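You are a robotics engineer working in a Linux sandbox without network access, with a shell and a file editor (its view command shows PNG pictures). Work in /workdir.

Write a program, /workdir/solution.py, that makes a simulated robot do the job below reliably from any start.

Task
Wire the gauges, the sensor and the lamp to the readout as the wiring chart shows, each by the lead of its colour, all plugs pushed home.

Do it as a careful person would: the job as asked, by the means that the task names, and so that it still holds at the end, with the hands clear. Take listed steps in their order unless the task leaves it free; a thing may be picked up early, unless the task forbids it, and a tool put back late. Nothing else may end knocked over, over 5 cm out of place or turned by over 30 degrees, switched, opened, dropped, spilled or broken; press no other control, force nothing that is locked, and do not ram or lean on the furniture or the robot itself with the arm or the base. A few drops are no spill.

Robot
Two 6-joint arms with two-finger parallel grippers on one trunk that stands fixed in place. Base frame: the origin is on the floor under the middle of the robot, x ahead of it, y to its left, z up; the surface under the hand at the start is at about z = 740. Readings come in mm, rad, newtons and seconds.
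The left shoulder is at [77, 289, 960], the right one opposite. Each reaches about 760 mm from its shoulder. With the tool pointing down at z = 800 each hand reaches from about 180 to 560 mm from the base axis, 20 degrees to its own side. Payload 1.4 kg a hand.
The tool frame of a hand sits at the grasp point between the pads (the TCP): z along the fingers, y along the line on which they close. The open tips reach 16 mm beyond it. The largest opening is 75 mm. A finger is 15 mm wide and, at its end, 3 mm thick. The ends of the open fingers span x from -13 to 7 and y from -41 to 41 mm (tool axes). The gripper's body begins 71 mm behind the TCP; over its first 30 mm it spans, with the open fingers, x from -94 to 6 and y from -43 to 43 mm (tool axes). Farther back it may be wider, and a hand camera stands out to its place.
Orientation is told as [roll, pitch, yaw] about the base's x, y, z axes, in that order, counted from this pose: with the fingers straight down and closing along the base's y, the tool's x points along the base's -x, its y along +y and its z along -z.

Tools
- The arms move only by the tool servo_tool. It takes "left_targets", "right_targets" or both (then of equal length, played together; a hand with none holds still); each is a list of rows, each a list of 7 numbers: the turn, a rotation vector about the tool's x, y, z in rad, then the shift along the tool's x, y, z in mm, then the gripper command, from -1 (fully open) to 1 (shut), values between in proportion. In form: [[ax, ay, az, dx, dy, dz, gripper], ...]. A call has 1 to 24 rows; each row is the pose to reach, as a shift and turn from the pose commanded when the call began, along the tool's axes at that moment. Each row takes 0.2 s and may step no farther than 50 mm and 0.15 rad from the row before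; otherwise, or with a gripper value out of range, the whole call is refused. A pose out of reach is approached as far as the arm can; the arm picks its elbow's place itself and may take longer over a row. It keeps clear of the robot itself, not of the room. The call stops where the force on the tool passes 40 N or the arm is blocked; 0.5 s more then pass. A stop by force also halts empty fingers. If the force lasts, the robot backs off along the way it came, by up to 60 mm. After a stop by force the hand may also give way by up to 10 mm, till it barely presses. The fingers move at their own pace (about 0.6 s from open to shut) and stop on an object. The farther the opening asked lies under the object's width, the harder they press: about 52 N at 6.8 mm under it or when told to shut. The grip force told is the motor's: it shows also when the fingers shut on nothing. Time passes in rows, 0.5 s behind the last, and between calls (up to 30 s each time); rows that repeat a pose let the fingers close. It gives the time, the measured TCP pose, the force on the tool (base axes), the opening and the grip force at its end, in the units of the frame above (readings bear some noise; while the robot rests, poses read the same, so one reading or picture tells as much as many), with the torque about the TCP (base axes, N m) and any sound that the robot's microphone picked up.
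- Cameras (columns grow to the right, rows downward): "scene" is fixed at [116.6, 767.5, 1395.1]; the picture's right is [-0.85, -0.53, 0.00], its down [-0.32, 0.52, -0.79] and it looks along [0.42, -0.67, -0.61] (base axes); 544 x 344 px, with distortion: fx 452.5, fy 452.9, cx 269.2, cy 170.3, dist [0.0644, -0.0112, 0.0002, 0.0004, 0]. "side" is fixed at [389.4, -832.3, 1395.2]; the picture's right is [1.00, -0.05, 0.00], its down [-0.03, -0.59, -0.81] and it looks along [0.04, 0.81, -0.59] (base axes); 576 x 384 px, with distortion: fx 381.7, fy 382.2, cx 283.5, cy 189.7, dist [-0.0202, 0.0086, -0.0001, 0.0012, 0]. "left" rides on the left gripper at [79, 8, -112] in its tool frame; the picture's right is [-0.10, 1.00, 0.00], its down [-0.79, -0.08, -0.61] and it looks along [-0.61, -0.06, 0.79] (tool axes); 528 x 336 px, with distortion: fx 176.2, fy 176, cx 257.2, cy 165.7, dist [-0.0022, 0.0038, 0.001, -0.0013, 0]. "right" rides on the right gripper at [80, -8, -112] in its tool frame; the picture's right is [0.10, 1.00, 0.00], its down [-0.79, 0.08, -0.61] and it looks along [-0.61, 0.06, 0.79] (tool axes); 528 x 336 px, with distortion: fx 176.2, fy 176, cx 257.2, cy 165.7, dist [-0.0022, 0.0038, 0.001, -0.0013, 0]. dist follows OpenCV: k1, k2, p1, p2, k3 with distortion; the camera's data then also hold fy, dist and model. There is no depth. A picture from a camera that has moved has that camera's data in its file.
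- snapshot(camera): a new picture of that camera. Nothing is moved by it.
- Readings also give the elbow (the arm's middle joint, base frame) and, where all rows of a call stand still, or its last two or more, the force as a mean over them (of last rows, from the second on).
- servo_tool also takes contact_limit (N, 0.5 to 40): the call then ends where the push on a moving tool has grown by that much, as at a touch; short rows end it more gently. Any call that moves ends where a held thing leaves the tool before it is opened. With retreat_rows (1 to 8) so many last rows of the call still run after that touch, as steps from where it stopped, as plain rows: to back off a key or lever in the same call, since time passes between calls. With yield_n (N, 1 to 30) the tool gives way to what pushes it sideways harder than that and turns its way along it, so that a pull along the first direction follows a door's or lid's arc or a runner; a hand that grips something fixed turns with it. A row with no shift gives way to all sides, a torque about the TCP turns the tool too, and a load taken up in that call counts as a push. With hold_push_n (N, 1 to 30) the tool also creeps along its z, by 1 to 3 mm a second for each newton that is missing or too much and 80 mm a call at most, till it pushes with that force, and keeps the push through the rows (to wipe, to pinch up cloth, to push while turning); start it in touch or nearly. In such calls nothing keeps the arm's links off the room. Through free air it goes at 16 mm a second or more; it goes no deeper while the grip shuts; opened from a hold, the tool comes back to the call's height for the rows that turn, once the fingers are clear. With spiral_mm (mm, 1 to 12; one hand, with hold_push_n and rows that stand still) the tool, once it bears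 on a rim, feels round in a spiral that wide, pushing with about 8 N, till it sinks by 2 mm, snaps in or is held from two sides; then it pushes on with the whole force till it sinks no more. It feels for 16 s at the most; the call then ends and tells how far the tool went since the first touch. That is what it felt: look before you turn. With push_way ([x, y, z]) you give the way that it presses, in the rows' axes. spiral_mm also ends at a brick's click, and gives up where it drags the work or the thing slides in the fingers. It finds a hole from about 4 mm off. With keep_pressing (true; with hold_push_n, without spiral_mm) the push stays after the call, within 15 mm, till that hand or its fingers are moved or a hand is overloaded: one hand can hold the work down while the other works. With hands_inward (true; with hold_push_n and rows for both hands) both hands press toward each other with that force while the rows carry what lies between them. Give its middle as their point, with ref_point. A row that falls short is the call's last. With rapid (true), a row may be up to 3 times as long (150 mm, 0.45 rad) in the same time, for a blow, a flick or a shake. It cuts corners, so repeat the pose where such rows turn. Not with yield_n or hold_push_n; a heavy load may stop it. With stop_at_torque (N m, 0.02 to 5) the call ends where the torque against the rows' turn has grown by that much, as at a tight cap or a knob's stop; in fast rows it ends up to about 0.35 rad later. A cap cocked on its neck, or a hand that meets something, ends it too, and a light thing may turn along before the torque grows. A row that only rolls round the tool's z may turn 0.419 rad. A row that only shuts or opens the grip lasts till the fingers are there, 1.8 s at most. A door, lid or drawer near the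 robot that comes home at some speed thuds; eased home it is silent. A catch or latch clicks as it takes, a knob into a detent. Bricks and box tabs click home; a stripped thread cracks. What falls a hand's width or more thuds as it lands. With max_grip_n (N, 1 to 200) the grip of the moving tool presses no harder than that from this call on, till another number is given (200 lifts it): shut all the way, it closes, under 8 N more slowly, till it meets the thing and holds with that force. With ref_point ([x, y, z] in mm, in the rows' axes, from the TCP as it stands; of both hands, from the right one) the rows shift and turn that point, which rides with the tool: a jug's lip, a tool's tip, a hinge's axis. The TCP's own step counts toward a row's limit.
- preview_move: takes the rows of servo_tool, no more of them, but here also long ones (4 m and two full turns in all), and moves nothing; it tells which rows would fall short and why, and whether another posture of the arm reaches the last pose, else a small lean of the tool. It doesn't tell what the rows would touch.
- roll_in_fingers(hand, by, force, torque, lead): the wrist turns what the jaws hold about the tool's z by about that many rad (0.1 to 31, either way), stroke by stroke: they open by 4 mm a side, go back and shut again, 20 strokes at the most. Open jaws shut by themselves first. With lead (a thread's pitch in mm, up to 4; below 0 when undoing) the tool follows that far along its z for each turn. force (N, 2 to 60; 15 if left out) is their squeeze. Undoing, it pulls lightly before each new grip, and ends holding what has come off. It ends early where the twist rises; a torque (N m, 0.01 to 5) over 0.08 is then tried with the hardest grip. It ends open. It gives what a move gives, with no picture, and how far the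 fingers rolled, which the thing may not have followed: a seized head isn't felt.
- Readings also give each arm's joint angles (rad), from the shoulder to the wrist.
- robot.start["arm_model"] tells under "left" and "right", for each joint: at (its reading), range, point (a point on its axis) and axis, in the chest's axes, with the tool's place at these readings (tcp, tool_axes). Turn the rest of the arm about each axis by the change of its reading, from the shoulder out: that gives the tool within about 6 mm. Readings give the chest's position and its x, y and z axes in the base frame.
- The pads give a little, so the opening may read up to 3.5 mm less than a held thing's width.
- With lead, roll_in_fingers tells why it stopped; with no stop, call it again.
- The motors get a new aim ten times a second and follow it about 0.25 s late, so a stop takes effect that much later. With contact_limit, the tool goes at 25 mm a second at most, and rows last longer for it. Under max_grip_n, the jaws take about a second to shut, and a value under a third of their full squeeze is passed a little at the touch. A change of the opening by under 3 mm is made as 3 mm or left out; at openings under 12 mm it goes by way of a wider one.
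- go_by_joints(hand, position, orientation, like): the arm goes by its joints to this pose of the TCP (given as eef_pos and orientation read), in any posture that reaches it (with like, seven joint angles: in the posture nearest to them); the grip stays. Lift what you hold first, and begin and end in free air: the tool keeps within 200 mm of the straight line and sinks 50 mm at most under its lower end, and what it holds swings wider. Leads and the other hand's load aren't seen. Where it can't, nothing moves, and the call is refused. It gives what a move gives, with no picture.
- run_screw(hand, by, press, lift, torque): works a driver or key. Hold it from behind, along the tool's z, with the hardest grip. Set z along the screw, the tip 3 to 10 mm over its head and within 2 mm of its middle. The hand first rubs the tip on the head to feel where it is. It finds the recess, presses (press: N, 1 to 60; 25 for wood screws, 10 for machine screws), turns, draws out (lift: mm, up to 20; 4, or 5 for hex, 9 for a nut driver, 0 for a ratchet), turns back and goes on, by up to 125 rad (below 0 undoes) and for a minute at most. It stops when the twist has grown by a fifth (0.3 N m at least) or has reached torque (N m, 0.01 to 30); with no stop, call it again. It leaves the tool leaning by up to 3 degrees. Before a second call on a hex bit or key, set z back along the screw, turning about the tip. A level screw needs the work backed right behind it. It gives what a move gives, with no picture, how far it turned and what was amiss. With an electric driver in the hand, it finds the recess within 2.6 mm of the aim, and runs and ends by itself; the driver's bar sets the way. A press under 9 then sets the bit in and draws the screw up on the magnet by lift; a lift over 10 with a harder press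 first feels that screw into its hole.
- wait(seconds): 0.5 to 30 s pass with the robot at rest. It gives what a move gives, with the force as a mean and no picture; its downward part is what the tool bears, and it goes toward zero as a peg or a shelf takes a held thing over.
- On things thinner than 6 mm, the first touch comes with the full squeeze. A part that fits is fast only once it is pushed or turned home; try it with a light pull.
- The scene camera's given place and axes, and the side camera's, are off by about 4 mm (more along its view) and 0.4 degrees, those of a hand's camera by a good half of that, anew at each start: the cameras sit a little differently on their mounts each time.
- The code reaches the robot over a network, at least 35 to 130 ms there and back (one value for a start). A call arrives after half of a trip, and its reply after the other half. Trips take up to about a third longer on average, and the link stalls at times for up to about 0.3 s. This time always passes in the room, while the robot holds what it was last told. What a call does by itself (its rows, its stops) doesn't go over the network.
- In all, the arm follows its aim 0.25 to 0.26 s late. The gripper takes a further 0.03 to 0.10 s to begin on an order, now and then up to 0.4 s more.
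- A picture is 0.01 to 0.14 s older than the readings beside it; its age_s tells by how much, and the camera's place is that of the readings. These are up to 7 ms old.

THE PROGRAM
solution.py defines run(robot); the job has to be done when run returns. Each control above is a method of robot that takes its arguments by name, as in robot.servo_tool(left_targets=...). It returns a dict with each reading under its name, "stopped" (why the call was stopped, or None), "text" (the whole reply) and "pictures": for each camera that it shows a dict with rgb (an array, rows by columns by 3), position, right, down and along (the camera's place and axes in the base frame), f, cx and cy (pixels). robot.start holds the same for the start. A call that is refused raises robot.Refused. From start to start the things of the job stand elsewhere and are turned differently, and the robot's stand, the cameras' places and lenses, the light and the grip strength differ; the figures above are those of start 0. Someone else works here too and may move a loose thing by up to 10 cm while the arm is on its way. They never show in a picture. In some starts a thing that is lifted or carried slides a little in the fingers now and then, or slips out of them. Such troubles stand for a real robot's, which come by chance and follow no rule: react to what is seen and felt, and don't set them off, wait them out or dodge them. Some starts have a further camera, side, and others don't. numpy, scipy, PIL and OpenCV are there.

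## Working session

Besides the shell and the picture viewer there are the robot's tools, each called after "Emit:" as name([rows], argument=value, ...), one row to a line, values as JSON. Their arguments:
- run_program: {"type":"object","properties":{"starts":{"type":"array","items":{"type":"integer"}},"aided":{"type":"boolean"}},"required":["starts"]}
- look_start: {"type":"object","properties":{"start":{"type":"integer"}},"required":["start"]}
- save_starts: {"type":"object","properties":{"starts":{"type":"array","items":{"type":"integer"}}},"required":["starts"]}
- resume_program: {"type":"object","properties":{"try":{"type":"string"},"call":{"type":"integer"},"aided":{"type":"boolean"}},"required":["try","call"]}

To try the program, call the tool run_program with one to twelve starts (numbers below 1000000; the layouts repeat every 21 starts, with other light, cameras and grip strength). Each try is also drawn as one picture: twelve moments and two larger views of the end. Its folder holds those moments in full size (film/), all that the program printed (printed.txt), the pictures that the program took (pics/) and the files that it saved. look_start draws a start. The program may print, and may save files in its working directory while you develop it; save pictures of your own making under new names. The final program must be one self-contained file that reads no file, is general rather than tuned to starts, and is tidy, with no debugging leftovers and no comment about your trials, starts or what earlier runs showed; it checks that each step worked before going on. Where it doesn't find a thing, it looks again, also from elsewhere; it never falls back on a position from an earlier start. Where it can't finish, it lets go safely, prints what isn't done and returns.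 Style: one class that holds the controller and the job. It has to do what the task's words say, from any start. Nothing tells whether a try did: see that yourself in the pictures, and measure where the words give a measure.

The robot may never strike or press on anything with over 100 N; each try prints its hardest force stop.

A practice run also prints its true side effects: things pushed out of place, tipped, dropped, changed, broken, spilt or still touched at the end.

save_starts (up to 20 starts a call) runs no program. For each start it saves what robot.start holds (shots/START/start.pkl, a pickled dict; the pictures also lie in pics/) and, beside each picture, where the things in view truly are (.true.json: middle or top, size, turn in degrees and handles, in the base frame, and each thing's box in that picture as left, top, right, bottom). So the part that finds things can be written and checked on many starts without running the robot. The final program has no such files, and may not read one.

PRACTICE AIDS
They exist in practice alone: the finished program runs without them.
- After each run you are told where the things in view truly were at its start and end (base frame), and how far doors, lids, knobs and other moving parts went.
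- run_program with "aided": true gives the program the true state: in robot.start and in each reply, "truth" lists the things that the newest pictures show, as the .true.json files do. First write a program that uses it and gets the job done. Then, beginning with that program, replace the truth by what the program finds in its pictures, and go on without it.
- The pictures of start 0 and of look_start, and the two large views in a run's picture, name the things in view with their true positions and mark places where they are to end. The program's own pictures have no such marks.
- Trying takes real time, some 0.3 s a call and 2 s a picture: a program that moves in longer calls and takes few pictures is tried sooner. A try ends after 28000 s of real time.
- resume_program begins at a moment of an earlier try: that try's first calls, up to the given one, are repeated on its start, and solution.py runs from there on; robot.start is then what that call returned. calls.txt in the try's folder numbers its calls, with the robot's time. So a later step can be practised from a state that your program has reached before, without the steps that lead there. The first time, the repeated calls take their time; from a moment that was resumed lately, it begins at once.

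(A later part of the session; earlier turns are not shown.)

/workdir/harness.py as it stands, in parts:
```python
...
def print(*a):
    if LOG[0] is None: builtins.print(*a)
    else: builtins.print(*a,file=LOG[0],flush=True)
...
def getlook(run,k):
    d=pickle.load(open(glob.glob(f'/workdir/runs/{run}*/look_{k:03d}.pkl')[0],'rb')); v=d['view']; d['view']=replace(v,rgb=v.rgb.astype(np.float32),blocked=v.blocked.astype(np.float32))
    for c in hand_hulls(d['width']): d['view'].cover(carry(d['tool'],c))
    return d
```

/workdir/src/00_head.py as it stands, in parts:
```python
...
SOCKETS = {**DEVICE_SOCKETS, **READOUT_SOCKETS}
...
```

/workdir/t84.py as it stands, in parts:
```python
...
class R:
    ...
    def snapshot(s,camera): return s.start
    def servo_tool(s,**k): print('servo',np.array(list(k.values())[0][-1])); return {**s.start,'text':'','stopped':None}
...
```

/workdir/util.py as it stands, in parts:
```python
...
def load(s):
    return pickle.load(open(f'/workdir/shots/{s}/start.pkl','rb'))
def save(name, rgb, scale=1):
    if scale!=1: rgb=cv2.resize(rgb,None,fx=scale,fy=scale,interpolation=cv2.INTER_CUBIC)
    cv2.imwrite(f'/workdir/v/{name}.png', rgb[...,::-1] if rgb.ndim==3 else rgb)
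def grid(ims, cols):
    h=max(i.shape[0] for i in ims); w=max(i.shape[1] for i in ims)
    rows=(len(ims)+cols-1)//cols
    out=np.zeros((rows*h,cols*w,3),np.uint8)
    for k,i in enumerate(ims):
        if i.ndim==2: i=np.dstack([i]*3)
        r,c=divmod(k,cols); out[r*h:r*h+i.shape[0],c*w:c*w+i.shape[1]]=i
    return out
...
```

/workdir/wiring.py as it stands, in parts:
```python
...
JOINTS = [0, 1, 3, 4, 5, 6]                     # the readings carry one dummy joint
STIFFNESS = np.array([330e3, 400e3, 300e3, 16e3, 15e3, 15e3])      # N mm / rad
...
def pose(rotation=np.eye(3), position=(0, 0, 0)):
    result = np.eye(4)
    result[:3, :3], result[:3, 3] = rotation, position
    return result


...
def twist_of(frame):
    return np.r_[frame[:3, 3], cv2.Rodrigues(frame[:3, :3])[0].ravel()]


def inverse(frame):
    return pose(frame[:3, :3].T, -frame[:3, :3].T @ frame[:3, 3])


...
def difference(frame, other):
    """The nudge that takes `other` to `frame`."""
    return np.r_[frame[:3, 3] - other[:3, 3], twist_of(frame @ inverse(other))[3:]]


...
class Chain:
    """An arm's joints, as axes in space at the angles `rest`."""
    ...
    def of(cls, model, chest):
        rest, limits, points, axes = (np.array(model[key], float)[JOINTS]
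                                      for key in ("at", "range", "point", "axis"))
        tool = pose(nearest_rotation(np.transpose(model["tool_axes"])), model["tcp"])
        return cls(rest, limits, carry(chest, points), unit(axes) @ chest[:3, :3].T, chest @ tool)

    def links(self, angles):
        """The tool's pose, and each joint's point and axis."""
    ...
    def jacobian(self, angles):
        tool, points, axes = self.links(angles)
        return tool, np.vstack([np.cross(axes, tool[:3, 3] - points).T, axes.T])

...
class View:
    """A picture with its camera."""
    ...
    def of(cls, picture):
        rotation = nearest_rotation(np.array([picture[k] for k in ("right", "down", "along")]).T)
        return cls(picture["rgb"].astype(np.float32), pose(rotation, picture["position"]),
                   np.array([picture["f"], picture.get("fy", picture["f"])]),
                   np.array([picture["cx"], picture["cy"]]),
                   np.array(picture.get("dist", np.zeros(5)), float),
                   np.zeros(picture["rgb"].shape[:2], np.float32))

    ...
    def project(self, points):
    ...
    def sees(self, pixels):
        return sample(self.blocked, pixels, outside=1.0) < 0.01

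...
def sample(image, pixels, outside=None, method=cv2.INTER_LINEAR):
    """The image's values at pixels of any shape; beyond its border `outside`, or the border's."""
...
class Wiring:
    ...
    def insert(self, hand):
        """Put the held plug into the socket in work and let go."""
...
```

View /workdir/v/a.png

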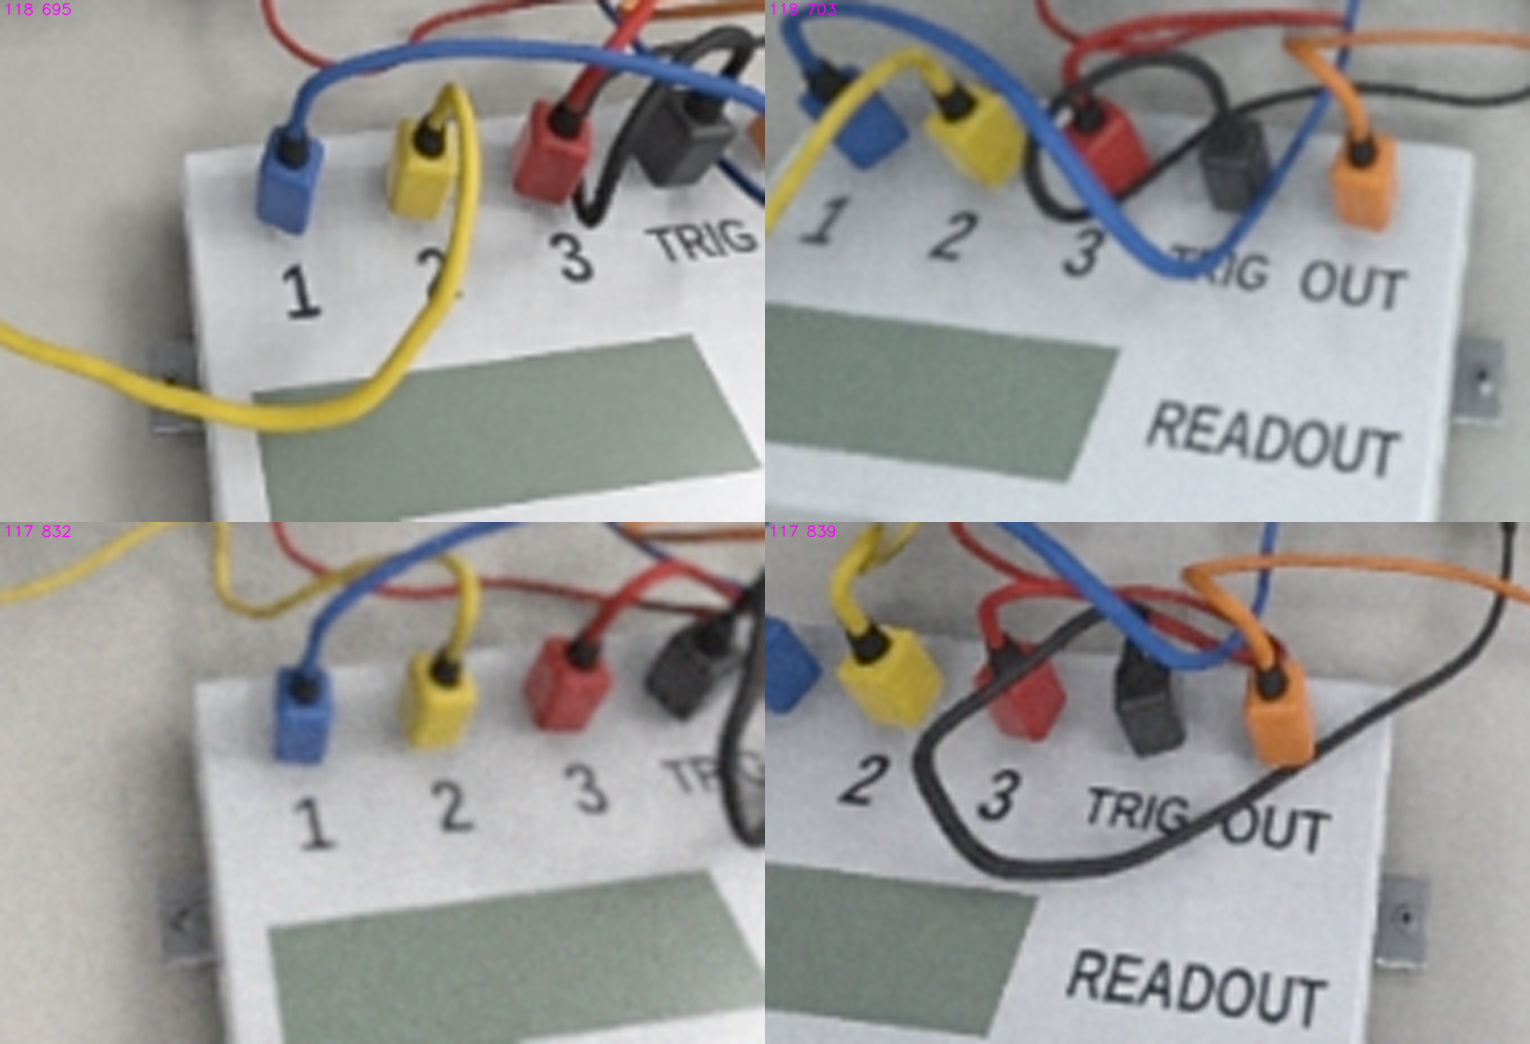

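```bash
cd /workdir; python - <<'E'
import glob,os
for r in ('041_start118','041_start117'):
    L=[l.split() for l in open(f'runs/{r}/calls.txt')]
    S=[int(l[0]) for l in L if l[3]=='snapshot']
    P=sorted(int(os.path.basename(f)[:3]) for f in glob.glob(f'runs/{r}/pics/*.png') if not os.path.basename(f).startswith('000'))
    print(len(S),len(P)); print(list(zip(S,P)))
E
sed -n 455,545p runs/041_start118/calls.txt | awk '{printf "%s:%s%s ", $1,$2,substr($4,1,2)}'; ls runs | grep -v start; cat runs/041_start118/pics/507_right.json
```

```text
96 96
[(2, 2), (4, 4), (9, 11), (12, 15), (15, 18), (18, 22), (21, 25), (30, 37), (33, 40), (48, 59), (54, 66), (57, 70), (60, 73), (63, 77), (72, 88), (75, 91), (99, 120), (102, 123), (105, 127), (108, 130), (111, 133), (116, 139), (119, 143), (122, 146), (148, 175), (151, 179), (154, 182), (157, 185), (160, 188), (168, 198), (171, 201), (196, 228), (199, 232), (202, 235), (205, 238), (208, 241), (214, 248), (220, 254), (223, 258), (226, 261), (229, 264), (232, 267), (238, 274), (241, 277), (244, 280), (269, 307), (272, 310), (275, 313), (278, 317), (281, 320), (284, 323), (293, 333), (296, 336), (320, 361), (323, 364), (326, 367), (329, 371), (332, 374), (337, 379), (340, 382), (343, 385), (386, 431), (389, 434), (392, 437), (395, 440), (398, 443), (407, 453), (410, 456), (435, 482), (438, 485), (441, 488), (444, 491), (447, 494), (453, 501), (456, 504), (459, 507), (543, 594), (546, 597), (549, 600), (552, 603), (555, 606), (558, 610), (567, 619), (570, 622), (593, 646), (596, 649), (599, 652), (602, 655), (605, 658), (610, 663), (613, 666), (616, 670), (641, 695), (644, 698), (648, 703), (651, 706)]
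110 110
[(2, 2), (4, 4), (9, 11), (12, 15), (15, 19), (18, 22), (21, 26), (24, 29), (33, 41), (40, 50), (43, 54), (46, 57), (49, 61), (57, 71), (60, 74), (86, 105), (89, 109), (92, 112), (95, 115), (98, 119), (103, 125), (106, 128), (109, 131), (136, 162), (139, 165), (142, 169), (145, 172), (148, 175), (157, 185), (164, 193), (167, 197), (170, 200), (173, 203), (176, 206), (185, 216), (188, 219), (214, 248), (217, 251), (220, 254), (223, 257), (226, 261), (231, 266), (234, 269), (237, 273), (262, 299), (265, 303), (268, 306), (271, 309), (274, 312), (277, 315), (286, 325), (289, 328), (313, 353), (316, 357), (319, 360), (322, 363), (325, 366), (330, 371), (333, 374), (336, 378), (455, 502), (458, 506), (461, 509), (476, 524), (482, 530), (485, 534), (488, 537), (499, 548), (505, 554), (508, 557), (511, 561), (514, 564), (517, 567), (525, 575), (528, 578), (531, 581), (574, 626), (577, 629), (580, 632), (583, 635), (586, 638), (595, 648), (598, 651), (623, 676), (626, 679), (629, 683), (632, 686), (635, 689), (641, 695), (644, 698), (647, 701), (674, 729), (677, 732), (680, 735), (683, 738), (686, 741), (695, 751), (698, 754), (723, 779), (726, 782), (729, 786), (732, 789), (735, 792), (740, 797), (743, 800), (746, 803), (774, 832), (777, 835), (781, 839), (784, 842)]
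455:668.7wa 456:668.8sn 457:671.4se 458:672.5wa 459:672.6sn 460:674.8se 461:675.7se 462:676.5se 463:677.3se 464:678.3se 465:679.1se 466:680.2se 467:681.0se 468:681.9se 469:682.7se 470:683.7se 471:684.5se 472:685.4se 473:686.2se 474:688.4se 475:690.5se 476:692.7se 477:694.8se 478:697.2se 479:698.0se 480:700.2se 481:702.3se 482:703.2se 483:706.9se 484:707.8se 485:708.6se 486:709.5se 487:710.3se 488:711.1se 489:712.0se 490:712.8se 491:713.7se 492:715.9se 493:718.2se 494:720.3se 495:722.5se 496:724.8se 497:725.8se 498:727.9se 499:730.0se 500:730.9se 501:735.4se 502:736.3se 503:737.1se 504:738.0se 505:738.8se 506:739.7se 507:740.5se 508:741.4se 509:743.6se 510:745.7se 511:747.9se 512:750.0se 513:752.4se 514:753.2se 515:755.3se 516:757.5se 517:758.4se 518:762.3se 519:763.1se 520:764.0se 521:764.8se 522:765.7se 523:766.5se 524:767.4se 525:768.2se 526:769.3se 527:770.1se 528:770.9se 529:771.8se 530:772.6se 531:773.6se 532:774.5se 533:776.7se 534:778.8se 535:781.1se 536:783.4se 537:784.3se 538:785.3se 539:787.2se 540:792.7se 541:794.5se 542:795.6wa 543:795.8sn 544:802.7se 545:803.8wa {"position": [400.0, 24.7, 967.1], "right": [-0.476, -0.8794, 0.0084], "down": [-0.8734, 0.4715, -0.1221], "along": [0.1033, -0.0655, -0.9924], "f": 176.2, "cx": 257.2, "cy": 165.7, "fy": 176.0, "dist": [-0.0022, 0.0038, 0.001, -0.0013, 0], "model": "radial", "age_s": 0.027}
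```

```bash
cd /workdir; cat > probe1.py <<'E'
import numpy as np
def show(r,tag):
    print(tag,r['t'],r['right_eef_pos'],r['right_orientation'],r['right_ft_force'],r['right_gripper_width'],r['text'].partition('heard')[2][:40])
    for t in r.get('truth') or []:
        if t['name'] in('blue plug','yellow plug','orange plug'): print('    ',t['name'],t['centre'],t['yaw'],t['tilt'])
def run(robot):
    print(robot.start['text'])
    for c in ('right','scene','side'):
        r=robot.snapshot(camera=c)
        show({**robot.start,**r},c)
E
cp probe1.py solution.py
```

```text
(no output)
```

Emit:
resume_program(try="041_start118", call=535, aided=true)

```text
start 118: the program ran to its end; ended at 782 s after 3 calls; force stops 0; side effects: wire blue lead a is still touched; wire yellow lead is still touched; picture: runs/042_start118/film.png
truly, at the start (base frame, mm): yellow lead middle [393.0, 276.0, 744.0]; yellow plug middle [429.0, 165.0, 748.0], turned 86.0 degrees; yellow plug middle [350.0, 176.0, 748.0], turned 115.0 degrees; red lead middle [467.0, 376.0, 743.0]; red plug middle [528.0, 280.0, 748.0], turned 91.0 degrees; red plug middle [450.0, 264.0, 748.0], turned 119.0 degrees; blue lead middle [454.0, -475.0, 743.0]; blue plug middle [482.0, -365.0, 748.0], turned 104.0 degrees; blue plug middle [402.0, -374.0, 748.0], turned 102.0 degrees; black lead middle [550.0, -526.0, 743.0]; black plug middle [609.0, -432.0, 748.0], turned 77.0 degrees; black plug middle [531.0, -417.0, 748.0], turned 71.0 degrees; orange lead middle [469.0, -332.0, 743.0]; orange plug middle [470.0, -221.0, 748.0], turned 113.0 degrees; orange plug middle [395.0, -249.0, 748.0], turned 113.0 degrees
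truly, at the end (base frame, mm): yellow lead middle [424.0, 57.0, 793.0]; yellow plug middle [432.0, -30.0, 795.0], turned -106.0 degrees; yellow plug middle [551.0, 135.0, 774.0], turned 85.0 degrees; red lead middle [486.0, -77.0, 786.0]; red plug middle [432.0, -70.0, 795.0], turned 64.0 degrees; red plug middle [552.0, 0.0, 774.0], turned -94.0 degrees; blue lead middle [434.0, -85.0, 824.0]; blue plug middle [432.0, 10.0, 795.0], turned -29.0 degrees; blue plug middle [552.0, -125.0, 774.0], turned 178.0 degrees; black lead middle [452.0, -125.0, 798.0]; black plug middle [432.0, -111.0, 797.0], turned 90.0 degrees; black plug middle [550.0, -220.0, 774.0], turned 133.0 degrees; orange lead middle [471.0, -335.0, 743.0]; orange plug middle [470.0, -228.0, 748.0], turned -127.0 degrees; orange plug middle [394.0, -250.0, 748.0], turned 142.0 degrees
t: 781.1
left_eef_pos: [339.8, 347.3, 939.1]
left_orientation: [-0.023, 0.054, 0.204]
left_ft_force: [-0.2, 0.2, 0.8]
left_torque: [0.03, 0.0, -0.03]
left_gripper_width: 30.2
left_grip_force: 0.0
left_joint angles: [-0.185, 0.272, 0.0, 1.688, 1.236, 1.546, 0.019]
left_elbow: [150.0, 317.1, 1214.0]
right_eef_pos: [415.1, 14.1, 798.0]
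right_orientation: [-0.061, 0.751, 2.541]
right_ft_force: [0.8, 0.8, 22.8]
right_torque: [0.28, 0.81, 0.02]
right_gripper_width: 14.8
right_grip_force: 53.3
right_joint angles: [1.037, 0.988, 0.0, 1.421, 0.71, 2.323, -1.538]
right_elbow: [182.0, -93.0, 1105.0]
right joints allow a turn about the tool's z of: [3.665, -0.524]
chest position: [-0.3, -0.0, 960.0]
chest axes: [[1.0, 0.0, 0.0003], [0.0, 1.0, 0.0], [-0.0003, 0.0, 1.0]]
right 781.1 [415.1, 14.1, 798.0] [-0.061, 0.751, 2.541] [0.8, 0.8, 22.8] 14.8 
     yellow plug [432.0, -30.0, 795.0] -106.0 1
     yellow plug [551.0, 135.0, 774.0] 85.0 90
     blue plug [432.0, 10.0, 795.0] -29.0 1
     blue plug [552.0, -125.0, 774.0] 178.0 90
     orange plug [470.0, -228.0, 748.0] -127.0 90
     orange plug [394.0, -250.0, 748.0] 142.0 90
scene 781.1 [415.1, 14.1, 798.0] [-0.061, 0.751, 2.541] [0.8, 0.8, 22.8] 14.8 
     yellow plug [432.0, -30.0, 795.0] -106.0 1
     yellow plug [551.0, 135.0, 774.0] 85.0 90
     blue plug [432.0, 10.0, 795.0] -29.0 1
     blue plug [552.0, -125.0, 774.0] 178.0 90
     orange plug [470.0, -228.0, 748.0] -127.0 90
     orange plug [394.0, -250.0, 748.0] 142.0 90
side 781.1 [415.1, 14.1, 798.0] [-0.061, 0.751, 2.541] [0.8, 0.8, 22.8] 14.8 
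     yellow plug [432.0, -30.0, 795.0] -106.0 1
     yellow plug [551.0, 135.0, 774.0] 85.0 90
     blue plug [432.0, 10.0, 795.0] -29.0 1
     blue plug [552.0, -125.0, 774.0] 178.0 90
     orange plug [470.0, -228.0, 748.0] -127.0 90
     orange plug [394.0, -250.0, 748.0] 142.0 90
```

Emit:
resume_program(try="041_start118", call=539, aided=true)

```text
start 118: the program ran to its end; ended at 788 s after 3 calls; force stops 0; side effects: none; picture: runs/043_start118/film.png
truly, at the start (base frame, mm): yellow lead middle [393.0, 276.0, 744.0]; yellow plug middle [429.0, 165.0, 748.0], turned 86.0 degrees; yellow plug middle [350.0, 176.0, 748.0], turned 115.0 degrees; red lead middle [467.0, 376.0, 743.0]; red plug middle [528.0, 280.0, 748.0], turned 91.0 degrees; red plug middle [450.0, 264.0, 748.0], turned 119.0 degrees; blue lead middle [454.0, -475.0, 743.0]; blue plug middle [482.0, -365.0, 748.0], turned 104.0 degrees; blue plug middle [402.0, -374.0, 748.0], turned 102.0 degrees; black lead middle [550.0, -526.0, 743.0]; black plug middle [609.0, -432.0, 748.0], turned 77.0 degrees; black plug middle [531.0, -417.0, 748.0], turned 71.0 degrees; orange lead middle [469.0, -332.0, 743.0]; orange plug middle [470.0, -221.0, 748.0], turned 113.0 degrees; orange plug middle [395.0, -249.0, 748.0], turned 113.0 degrees
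truly, at the end (base frame, mm): yellow lead middle [423.0, 59.0, 803.0]; yellow plug middle [432.0, -30.0, 795.0], turned -106.0 degrees; yellow plug middle [551.0, 135.0, 774.0], turned 85.0 degrees; red lead middle [486.0, -77.0, 786.0]; red plug middle [432.0, -70.0, 795.0], turned 64.0 degrees; red plug middle [552.0, 0.0, 774.0], turned -94.0 degrees; blue lead middle [433.0, -85.0, 825.0]; blue plug middle [432.0, 10.0, 797.0], turned -28.0 degrees; blue plug middle [552.0, -125.0, 774.0], turned 178.0 degrees; black lead middle [452.0, -125.0, 798.0]; black plug middle [432.0, -111.0, 797.0], turned 90.0 degrees; black plug middle [550.0, -220.0, 774.0], turned 133.0 degrees; orange lead middle [471.0, -335.0, 743.0]; orange plug middle [470.0, -228.0, 748.0], turned -127.0 degrees; orange plug middle [394.0, -250.0, 748.0], turned 142.0 degrees
t: 787.2
left_eef_pos: [339.8, 347.3, 939.1]
left_orientation: [-0.023, 0.054, 0.204]
left_ft_force: [-0.2, 0.2, 0.8]
left_torque: [0.03, 0.0, -0.03]
left_gripper_width: 30.2
left_grip_force: 0.0
left_joint angles: [-0.185, 0.272, 0.0, 1.688, 1.236, 1.546, 0.019]
left_elbow: [150.0, 317.1, 1214.0]
right_eef_pos: [401.4, 23.2, 882.9]
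right_orientation: [-0.091, 0.791, 2.52]
right_ft_force: [1.8, 2.1, -1.0]
right_torque: [0.01, 0.02, 0.0]
right_gripper_width: 24.8
right_grip_force: 0.1
right_joint angles: [1.082, 0.843, 0.0, 1.349, 0.956, 2.365, -1.473]
right_elbow: [162.0, -108.0, 1136.0]
right joints allow a turn about the tool's z of: [3.665, -0.524]
chest position: [0.0, -0.0, 960.0]
chest axes: [[1.0, 0.0, 0.0], [0.0, 1.0, 0.0], [0.0, 0.0, 1.0]]
right 787.2 [401.4, 23.2, 882.9] [-0.091, 0.791, 2.52] [1.8, 2.1, -1.0] 24.8 
     yellow plug [432.0, -30.0, 795.0] -106.0 1
     yellow plug [551.0, 135.0, 774.0] 85.0 90
     blue plug [432.0, 10.0, 797.0] -28.0 1
     blue plug [552.0, -125.0, 774.0] 178.0 90
     orange plug [470.0, -228.0, 748.0] -127.0 90
     orange plug [394.0, -250.0, 748.0] 142.0 90
scene 787.2 [401.4, 23.2, 882.9] [-0.091, 0.791, 2.52] [1.8, 2.1, -1.0] 24.8 
     yellow plug [432.0, -30.0, 795.0] -106.0 1
     yellow plug [551.0, 135.0, 774.0] 85.0 90
     blue plug [432.0, 10.0, 797.0] -28.0 1
     blue plug [552.0, -125.0, 774.0] 178.0 90
     orange plug [470.0, -228.0, 748.0] -127.0 90
     orange plug [394.0, -250.0, 748.0] 142.0 90
side 787.2 [401.4, 23.2, 882.9] [-0.091, 0.791, 2.52] [1.8, 2.1, -1.0] 24.8 
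     yellow plug [432.0, -30.0, 795.0] -106.0 1
     yellow plug [551.0, 135.0, 774.0] 85.0 90
     blue plug [432.0, 10.0, 797.0] -28.0 1
     blue plug [552.0, -125.0, 774.0] 178.0 90
     orange plug [470.0, -228.0, 748.0] -127.0 90
     orange plug [394.0, -250.0, 748.0] 142.0 90
```

```bash
cd /workdir; ls runs/042_start118 runs/042_start118/pics runs/042_start118/film; python - <<'E'
import cv2,numpy as np,util,glob
from PIL import Image
ims=[]
import json
from wiring import *
for f in sorted(glob.glob('runs/042_start118/pics/*.png'))[-3:]:
    j=json.load(open(f[:-3]+'json')); rgb=np.array(Image.open(f).convert('RGB')); v=View.of({**j,'rgb':rgb})
    u=v.project([425,10,800]).astype(int); print(f,u)
    r=45 if 'right' not in f else 70
    c=rgb[max(0,u[1]-r):u[1]+r,max(0,u[0]-r):u[0]+r].astype(np.float32)
    ims.append(cv2.resize((255*(c/255)**.7).astype(np.uint8),(530,530),interpolation=cv2.INTER_CUBIC))
util.save('a',util.grid(ims,3))
E
```

```text
runs/042_start118:
calls.txt
film
film.png
pics
printed.txt
solution.py

runs/042_start118/film:
00_0s.png
01_39s.png
02_65s.png
03_109s.png
04_154s.png
05_192s.png
06_270s.png
07_342s.png
08_475s.png
09_658s.png
10_735s.png
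11_782s.png

runs/042_start118/pics:
588_right.json
588_right.png
589_scene.json
589_scene.png
590_side.json
590_side.png
runs/042_start118/pics/588_right.png [256 143]
runs/042_start118/pics/589_scene.png [250 189]
runs/042_start118/pics/590_side.png [302 208]
```

View /workdir/v/a.png

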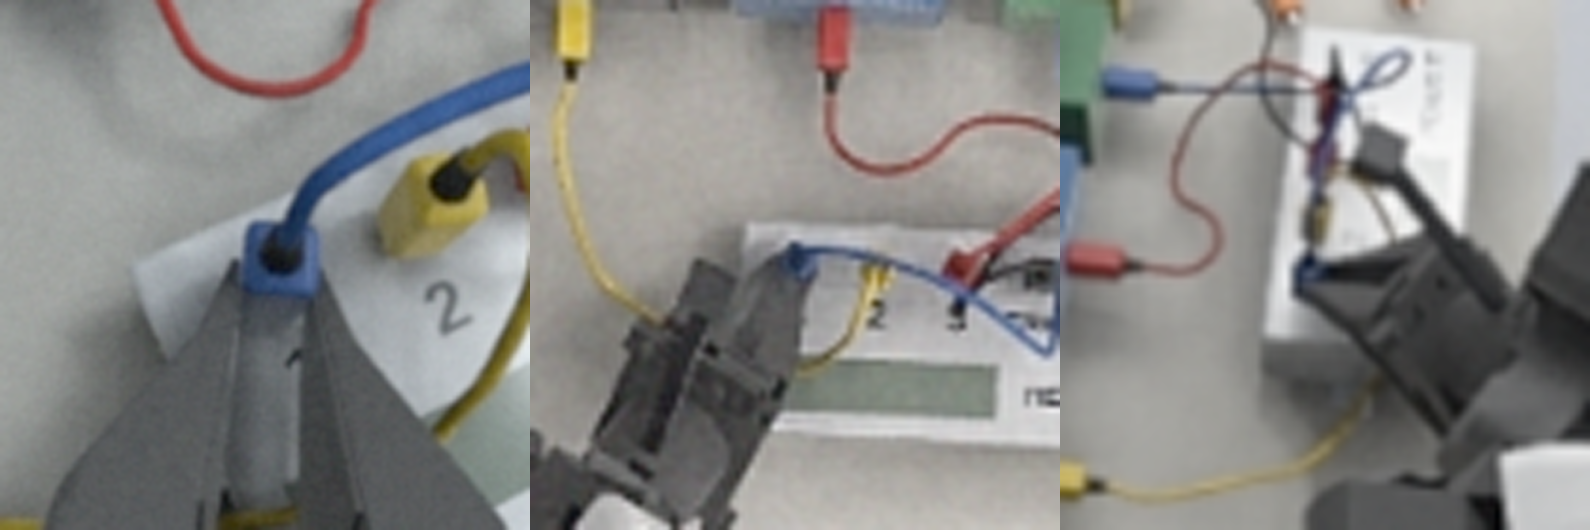

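```bash
cd /workdir; cat > probe2.py <<'E'
import sys; sys.path.insert(0,'/workdir')
import numpy as np, pickle
from wiring import *
def run(robot):
    st=pickle.load(open('/workdir/shots/0/start.pkl','rb'))
    chain=Chain.of(st['arm_model']['right'],pose(np.transpose(st['chest axes']),st['chest position']))
    r=robot.start; q=np.array(r['right_joint angles'])[JOINTS]; tool,J=chain.jacobian(q)
    def at(f):
        F=np.array([0,0,-f]); tq=J.T@np.r_[F,np.cross(np.array([12,-9,-17.]),F)]
        return chain.links(q+1.11*tq/STIFFNESS)[0]
    print('per 20N',difference(at(20),at(0)))
    cur=[20]
    def go(fs,g):
        rows=[twist_of(inverse(at(cur[0]))@at(f))[[3,4,5,0,1,2]].tolist()+[g] for f in fs]
        r=robot.servo_tool(right_targets=rows); cur[0]=fs[-1]
        T=[(t['centre'],t['tilt']) for t in r['truth'] if t['name']=='blue plug' and t['centre'][0]<500]
        print(fs,g,r['right_eef_pos'],r['right_ft_force'],r['right_gripper_width'],r['text'].partition('heard')[2][:30],T)
    robot.snapshot(camera='scene')
    for f in (14,10,6,3,0,10,20): go([f],1)
    go([20,10,0,0],1-50/75)
    go([0,0],1-50/75)
E
cp probe2.py solution.py
```

```text
(no output)
```

Emit:
resume_program(try="041_start118", call=535, aided=true)

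```text
start 118: the program ran to its end; ended at 790 s after 10 calls; force stops 0; side effects: wire yellow lead is still touched; picture: runs/044_start118/film.png
truly, at the start (base frame, mm): yellow lead middle [393.0, 276.0, 744.0]; yellow plug middle [429.0, 165.0, 748.0], turned 86.0 degrees; yellow plug middle [350.0, 176.0, 748.0], turned 115.0 degrees; red lead middle [467.0, 376.0, 743.0]; red plug middle [528.0, 280.0, 748.0], turned 91.0 degrees; red plug middle [450.0, 264.0, 748.0], turned 119.0 degrees; blue lead middle [454.0, -475.0, 743.0]; blue plug middle [482.0, -365.0, 748.0], turned 104.0 degrees; blue plug middle [402.0, -374.0, 748.0], turned 102.0 degrees; black lead middle [550.0, -526.0, 743.0]; black plug middle [609.0, -432.0, 748.0], turned 77.0 degrees; black plug middle [531.0, -417.0, 748.0], turned 71.0 degrees; orange lead middle [469.0, -332.0, 743.0]; orange plug middle [470.0, -221.0, 748.0], turned 113.0 degrees; orange plug middle [395.0, -249.0, 748.0], turned 113.0 degrees
truly, at the end (base frame, mm): yellow lead middle [424.0, 55.0, 795.0]; yellow plug middle [432.0, -30.0, 795.0], turned -106.0 degrees; yellow plug middle [551.0, 135.0, 774.0], turned 85.0 degrees; red lead middle [486.0, -77.0, 786.0]; red plug middle [432.0, -70.0, 795.0], turned 64.0 degrees; red plug middle [552.0, 0.0, 774.0], turned -94.0 degrees; blue lead middle [434.0, -85.0, 824.0]; blue plug middle [432.0, 10.0, 796.0], turned -30.0 degrees; blue plug middle [552.0, -125.0, 774.0], turned 178.0 degrees; black lead middle [452.0, -125.0, 798.0]; black plug middle [432.0, -111.0, 797.0], turned 90.0 degrees; black plug middle [550.0, -220.0, 774.0], turned 133.0 degrees; orange lead middle [471.0, -335.0, 743.0]; orange plug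 middle [470.0, -228.0, 748.0], turned -127.0 degrees; orange plug middle [394.0, -250.0, 748.0], turned 142.0 degrees
per 20N [-2.70279460e+01  4.63182479e+00 -4.50750830e+01  8.90252812e-02
  2.23519702e-01 -3.40741347e-03]
[14] 1 [416.1, 14.7, 799.4] [-0.9, -0.3, 18.4] 14.8  [([432.0, 10.0, 795.0], 1)]
[10] 1 [416.9, 14.4, 800.6] [-0.2, -0.3, 14.6] 14.8  [([432.0, 10.0, 795.0], 1)]
[6] 1 [417.1, 14.3, 802.0] [-0.2, 1.3, 12.2] 14.8  [([432.0, 10.0, 796.0], 0)]
[3] 1 [417.5, 14.0, 803.4] [0.6, -0.3, 7.2] 14.8  [([432.0, 10.0, 796.0], 0)]
[0] 1 [417.5, 14.1, 804.6] [-0.9, 1.0, 5.9] 14.8  [([432.0, 10.0, 796.0], 0)]
[10] 1 [416.4, 13.5, 801.3] [-0.1, 1.4, 16.0] 14.8  [([432.0, 10.0, 796.0], 0)]
[20] 1 [416.2, 13.0, 798.4] [-0.5, 1.4, 22.9] 14.8  [([432.0, 10.0, 796.0], 0)]
[20, 10, 0, 0] 0.33333333333333337 [419.2, 15.3, 806.6] [-0.2, -0.5, 0.1] 24.8  [([432.0, 10.0, 796.0], 1)]
[0, 0] 0.33333333333333337 [419.2, 15.3, 806.5] [-0.5, -0.6, 1.1] 24.8  [([432.0, 10.0, 796.0], 1)]
```

```bash
cd /workdir; cp wiring.py solution.py; grep -h -B6 -A3 "^DONE" runs/039_start64/log.txt | cut -c1-150 | head -70; cat t76.py
```

```text
  press 14 [-0.5  1.8 12.8] F [ 5. -1. -8.] True true [ 0.  0. 13.] 90
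  press 20 [ 1.   3.1 13.7] F [  3.   1. -19.] False true [ 0.  0. 14.] 90
  press 6 [-0.5  1.6 14.2] F [ 0.  1. -8.] False true [ 0.  0. 14.] 89
  press 0 [-1.5  0.8 14.2] F [-2.  0. -1.] False true [ 0.  0. 14.] 89
  WATCH 54 micrometer [0. 0. 0.] 89 ['wire_lead', 'wire']
MARK micrometer_done call 56 t 77.2 look 10
DONE micrometer t 77.2
MARK fetch56 call 56 t 77.2 look 10
  look 11 left call 59 backing 237 corr [ 0.3  1.3 -0.3] [ 0.1 -0.   0.2] 
  survey 11 0.79 [108. 234.] h42;
--
  press 14 [-0.4 -0.5 13.1] F [ -0.  -1. -13.] True true [-0.  0. 15.] 1
  press 20 [ 2.6  0.5 14.1] F [ -1.   2. -20.] False true [-0.  0. 15.] 0
  press 6 [ 1.5  0.4 13.5] F [-1.  2. -7.] False true [-0.  0. 15.] 0
  press 0 [ 2.3  0.7 12.1] F [ 0. -1. -1.] False true [-0.  0. 15.] 1
  WATCH 101 3 [-0.  0.  1.] 1 ['wire_lead', 'wire']
MARK 3_done call 103 t 136.2 look 18
DONE 3 t 136.2
MARK fetch103 call 103 t 136.2 look 18
  look 19 left call 106 backing 227 corr [-0.8 -1.5 -0.3] [-0.1  0.  -0.1] 
  survey 19 0.96 [  7. 195.] h-114; 0.65 [-68. 223.] h-114;
--
  press 18 [ 1.5  1.8 12.7] F [  9.   2. -12.] True true [ 0.  0. 14.] 89
  press 20 [ 2.3  2.5 12.5] F [  7.   1. -18.] False true [-1.  0. 14.] 88
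  press 6 [-0.4  1.4 13.7] F [ 3.  1. -5.] False true [-1.  0. 14.] 88
  press 0 [-0.7  0.9 14.2] F [-2.  0. -2.] False true [-1.  0. 14.] 88
  WATCH 165 height gauge [-1.  0.  0.] 88 ['wire_lead', 'wire']
MARK height gauge_done call 167 t 221.1 look 25
DONE height gauge t 221.1
MARK fetch167 call 167 t 221.1 look 25
  look 26 left call 170 backing 220 corr [-0.   0.3 -0.1] [ 0.1 -0.1  0.1] 
  survey 26 0.94 [ 69. 388.] h42;
--
  press 14 [-1.  -0.5 13.3] F [  1.   2. -12.] True true [ 0.  1. 15.] 2
  press 20 [ 1.2  0.2 13.5] F [ -0.   2. -20.] False true [ 0.  0. 15.] 1
  press 6 [-0.8  0.2 13.3] F [-0.  2. -6.] False true [ 0.  0. 15.] 1
  press 0 [ 0.  -0.  12.6] F [-0. -1.  0.] False true [ 0.  0. 15.] 1
  WATCH 212 2 [-0.  0.  1.] 1 ['wire_lead', 'wire']
MARK 2_done call 214 t 280.8 look 33
DONE 2 t 280.8
MARK fetch215 call 215 t 284.9 look 33
  look 34 right call 218 backing 181 corr [-2.4 -1.6 -0.8] [ 0.1  0.2 -0.1] 
  survey 34 0.70 [ 318. -260.] h93;
--
  press 14 [ 0.7 -2.   9. ] F [ 9. -1. -7.] True true [ 0.  0. 10.] 91
  press 20 [ 3.1 -2.6  8.4] F [ -0.  -1. -20.] False true [ 0.  0. 10.] 90
  press 6 [ 0.6 -1.6  9.3] F [-1. -1. -8.] False true [ 0.  0. 10.] 90
  press 0 [ 0.2 -0.7 10.2] F [-7. -0. -4.] False true [ 0.  0. 10.] 90
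  WATCH 287 sensor [0. 0. 0.] 90 ['wire_lead', 'wire']
MARK sensor_done call 289 t 396.3 look 46
DONE sensor t 396.3
MARK fetch289 call 289 t 396.3 look 46
  look 47 right call 292 backing 178 corr [0.  0.7 0.1] [-0.  -0.1  0.1] 
  survey 47 0.81 [ 109. -346.] h-45;
--
  press 14 [-0.1  1.6  8.6] F [  2.   2. -10.] True true [ 1. -0. 10.] 2
  press 20 [1.  1.2 8.7] F [  1.   3. -17.] False true [ 0. -0. 11.] 1
  press 6 [-0.4  1.3  9.1] F [ 1. -0. -3.] False true [ 0. -0. 10.] 1
  press 0 [0.1 1.1 8.6] F [-1.  1. -1.] False true [ 0. -0. 10.] 1
  WATCH 333 TRIG [-0.  0.  0.] 1 ['wire_lead', 'wire']
MARK TRIG_done call 335 t 456.4 look 54
DONE TRIG t 456.4
MARK fetch335 call 335 t 456.4 look 54
  look 55 right call 338 backing 173 corr [ 0.   0.2 -0.1] [ 0.1 -0.   0. ] 
  survey 55 0.97 [   2. -300.] h75; 0.92 [  80. -317.] h75;
--
  press 18 [ 0.7 -2.  12.4] F [  4.   0. -13.] True true [ 0.  0. 14.] 89
  press 20 [ 1.5 -2.5 12.1] F [  5.  -1. -17.] False true [-1.  0. 14.] 88
  press 6 [-1.  -1.  13.8] F [ 2. -0. -6.] False true [-1.  0. 14.] 88
  press 0 [-1.8 -0.3 14.5] F [-0. -0. -1.] False true [-1.  0. 14.] 88
import sys,glob,re,numpy as np
rows=[]
for r in sys.argv[1:]:
  for f in sorted(glob.glob(f'runs/{r}*/log.txt')):
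    L=[l.strip() for l in open(f)]; name=None; seq=[]
    for i,l in enumerate(L):
        if l.startswith('socket'): name=l.split()[1][:4]; seq=[]
        m=re.match(r'press (-?\d+) \[(.*?)\] F \[(.*?)\] (\w+)(?: true \[(.*?)\])?',l)
        if m:
            F,p,ft,sn,tr=m.groups(); seq.append((int(F),float(p.split()[2]),sn=='True',float(tr.split()[2]) if tr else np.nan,float(ft.split()[2])))
        if l.startswith(('DONE','SWEEP')) and seq:
            k=next((k for k,s in enumerate(seq) if s[2]),None)
            if k is not None:
                after=seq[k+1:]; d6=next((s for s in after if s[0]==6),None); d0=next((s for s in after if s[0]==0),None); d20=next((s for s in after if s[0]==20),None)
                pin=10 if name in('sens','lamp','TRIG','OUT') else 14
                if d6 and d0: rows.append((name,f[5:16].strip('/')[-7:],seq[k][0],d20[1]-pin if d20 else np.nan,d6[1]-pin,d0[1]-pin,d0[3]-pin,l[:5]))
            seq=[]
for n in ('micr','heig','ring','sens','lamp','1','2','3','TRIG','OUT'):
    R=[r for r in rows if r[0]==n]
    print(n,' '.join('%d/%.1f%s'%(r[2],r[4],'*' if r[7]=='SWEEP' else '') for r in R))
```

```bash
cd /workdir; cat > t85.py <<'E'
import sys,glob,re,numpy as np,collections
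D=collections.defaultdict(list)
for r in sys.argv[1:]:
  for f in sorted(glob.glob(f'runs/{r}*/log.txt')):
    L=[l.strip() for l in open(f)]; name=None; seq=[]
    for i,l in enumerate(L):
        if l.startswith('socket'): name=l.split()[1][:4]; seq=[]
        m=re.match(r'press (-?\d+) \[(.*?)\] F \[(.*?)\] (\w+)(?: true \[(.*?)\] (\d+))?',l)
        if m:
            F,p,ft,sn,tr,ti=m.groups(); seq.append((int(F),float(p.split()[2]),sn=='True',[float(x) for x in tr.split()] if tr else [np.nan]*3,int(ti or -1)))
        if l.startswith('DONE') and len(seq)>3:
            pin=10 if name in('sens','lamp','TRIG','OUT') else 14
            W=[m for x in L for m in [re.match(r'WATCH \d+ (.*?) \[(.*?)\] (\d+)',x)] if m and m[1][:4]==name]
            w=[float(x) for x in W[-1][2].split()] if W else [np.nan]*3
            D[name].append(([s[3][2]-pin for s in seq[-3:]]+[w[2]],int(W[-1][3]) if W else -1,f[5:17],[round(s[1]-pin,1) for s in seq[-3:]]))
            seq=[]
for n,R in D.items():
    A=np.array([r[0] for r in R]); print(n,len(R),np.nanmean(A,0).round(2),'min',np.nanmin(A,0), 'tilts',sorted(collections.Counter(r[1] for r in R).items()))
    if n in('1','2','3','TRIG','OUT'):
        for r in R:
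            if r[0][-1]<(0.5 if n in '123' else -0.5) or r[1]>3: print('     ',r)
E
python t85.py 036 037 038 039
```

```text
micr 40 [-0.65 -0.65 -0.65 -0.65] min [-19. -19. -19. -19.] tilts [(87, 1), (88, 4), (89, 17), (90, 14), (91, 4)]
3 40 [1. 1. 1. 1.] min [1. 1. 1. 1.] tilts [(0, 21), (1, 17), (2, 2)]
heig 42 [-0.48 -0.5  -0.5  -0.5 ] min [-19. -19. -19. -19.] tilts [(88, 7), (89, 19), (90, 15), (93, 1)]
2 40 [0.98 0.95 0.92 0.92] min [ 0. -1. -2. -2.] tilts [(0, 10), (1, 27), (2, 2), (3, 1)]
      ([0.0, -1.0, -2.0, -2.0], 1, '037_start35/', [-1.0, -2.0, -4.2])
sens 40 [-0.72 -0.85 -0.82 -2.22] min [-19. -19. -19. -54.] tilts [(83, 1), (85, 1), (87, 1), (88, 4), (89, 3), (90, 14), (91, 14), (92, 1), (96, 1)]
TRIG 39 [1.   0.95 0.95 0.95] min [1. 0. 0. 0.] tilts [(0, 8), (1, 28), (2, 1), (3, 1), (4, 1)]
      ([1.0, 0.0, 0.0, 0.0], 4, '037_start22/', [-1.0, -1.3, -1.9])
ring 28 [-0.82 -0.71 -0.71 -0.71] min [-19. -19. -19. -19.] tilts [(88, 6), (89, 4), (90, 15), (91, 2), (93, 1)]
1 27 [1.   0.96 0.96 0.96] min [ 1.  0.  0. -0.] tilts [(0, 3), (1, 22), (2, 1), (3, 1)]
      ([1.0, 0.0, 0.0, -0.0], 0, '037_start29/', [1.2, 0.6, -1.2])
lamp 28 [-0.71 -0.71 -0.71 -0.89] min [-19. -19. -19. -19.] tilts [(78, 1), (88, 4), (89, 5), (90, 16), (91, 1), (96, 1)]
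OUT 27 [0.93 0.81 0.85 0.81] min [-1. -1. -1. -2.] tilts [(0, 10), (1, 11), (2, 4), (4, 1), (9, 1)]
      ([1.0, 0.0, 0.0, -0.0], 9, '037_start27/', [-0.6, -1.1, -2.2])
      ([-1.0, -1.0, -1.0, -2.0], 4, '037_start31/', [-2.5, -2.6, -2.8])
```

```bash
cd /workdir; cat t73.py; cat > t86.py <<'E'
import sys,glob,re; from harness import *; import util
ims=[]
for f in sorted(g for r in sys.argv[1].split(',') for g in glob.glob(f'runs/{r}*/log.txt')):
    L=[l.strip() for l in open(f)]; run=f.split('/')[1]
    for i,l in enumerate(L):
        if l.startswith('socket') and l.split()[1] in sys.argv[2].split(','):
            name=l.split()[1]; ks=[]; sw=''
            for m in L[i+1:]:
                if m.startswith(('socket','DONE','MARK')): break
                if m.startswith('look') and len(ks)<3: ks.append(int(m.split()[1]))
                if m.startswith('SWEEP'): sw+='*'
            row=[]
            for k in ks:
                d=getlook(run+'/../'+run,k) if 0 else getlook(run,k); v=d['view']
                s=np.arange(-32,32,.5); g=np.stack(np.meshgrid(-s,-s,[43.]),-1)[:,:,0][...,[1,0,2]]+(*SOCKETS[name][:2],0)
                px=v.project(g); im=255*(sample(v.rgb,px,method=cv2.INTER_CUBIC).clip(0,255)/255)**.8
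                im[~v.sees(px)]*=(.5,.8,.5); im=np.ascontiguousarray(im.astype(np.uint8)); cv2.circle(im,(64,64),28,(255,0,255),1); row.append(im)
            if row: ims.append(util.lab(np.hstack(row),run[1:3]+'/'+run[9:]+' '+name+sw))
util.save('a',util.grid(ims[:36],4)); print(len(ims))
E
python t86.py 038,039,037 OUT
```

```text
import sys; from harness import *; import util
ims=[]; name=sys.argv[2]
for d in sorted(glob.glob(f'runs/{sys.argv[1]}*')):
    run=d.split('/')[-1]; L=[l.strip() for l in open(d+'/log.txt')]
    i=next((i for i,l in enumerate(L) if l.startswith(f'socket {name} ')),None)
    if i is None: continue
    k=next((int(m.split()[1]) for m in L[i:] if m.startswith('check')),None)
    if k is None: continue
    v=getlook(run,k)['view']
    xs,ys=np.meshgrid(np.arange(-60,175,1.),np.arange(-190,190,1.)); g=np.stack([xs,ys,0*xs+41],-1)
    im=sample(v.rgb,v.project(g)); im=(255*(im/255)**.7).astype(np.uint8).transpose(1,0,2)[::-1,::-1].copy()
    for x,y,z in READOUT_SOCKETS.values(): cv2.circle(im,(189-y,174-x),4,(0,255,0),1)
    ims.append(util.lab(im,f'{run[-2:]} {k} {L[i][7:]}'))
util.save(sys.argv[3],util.grid(ims,4))
24
```

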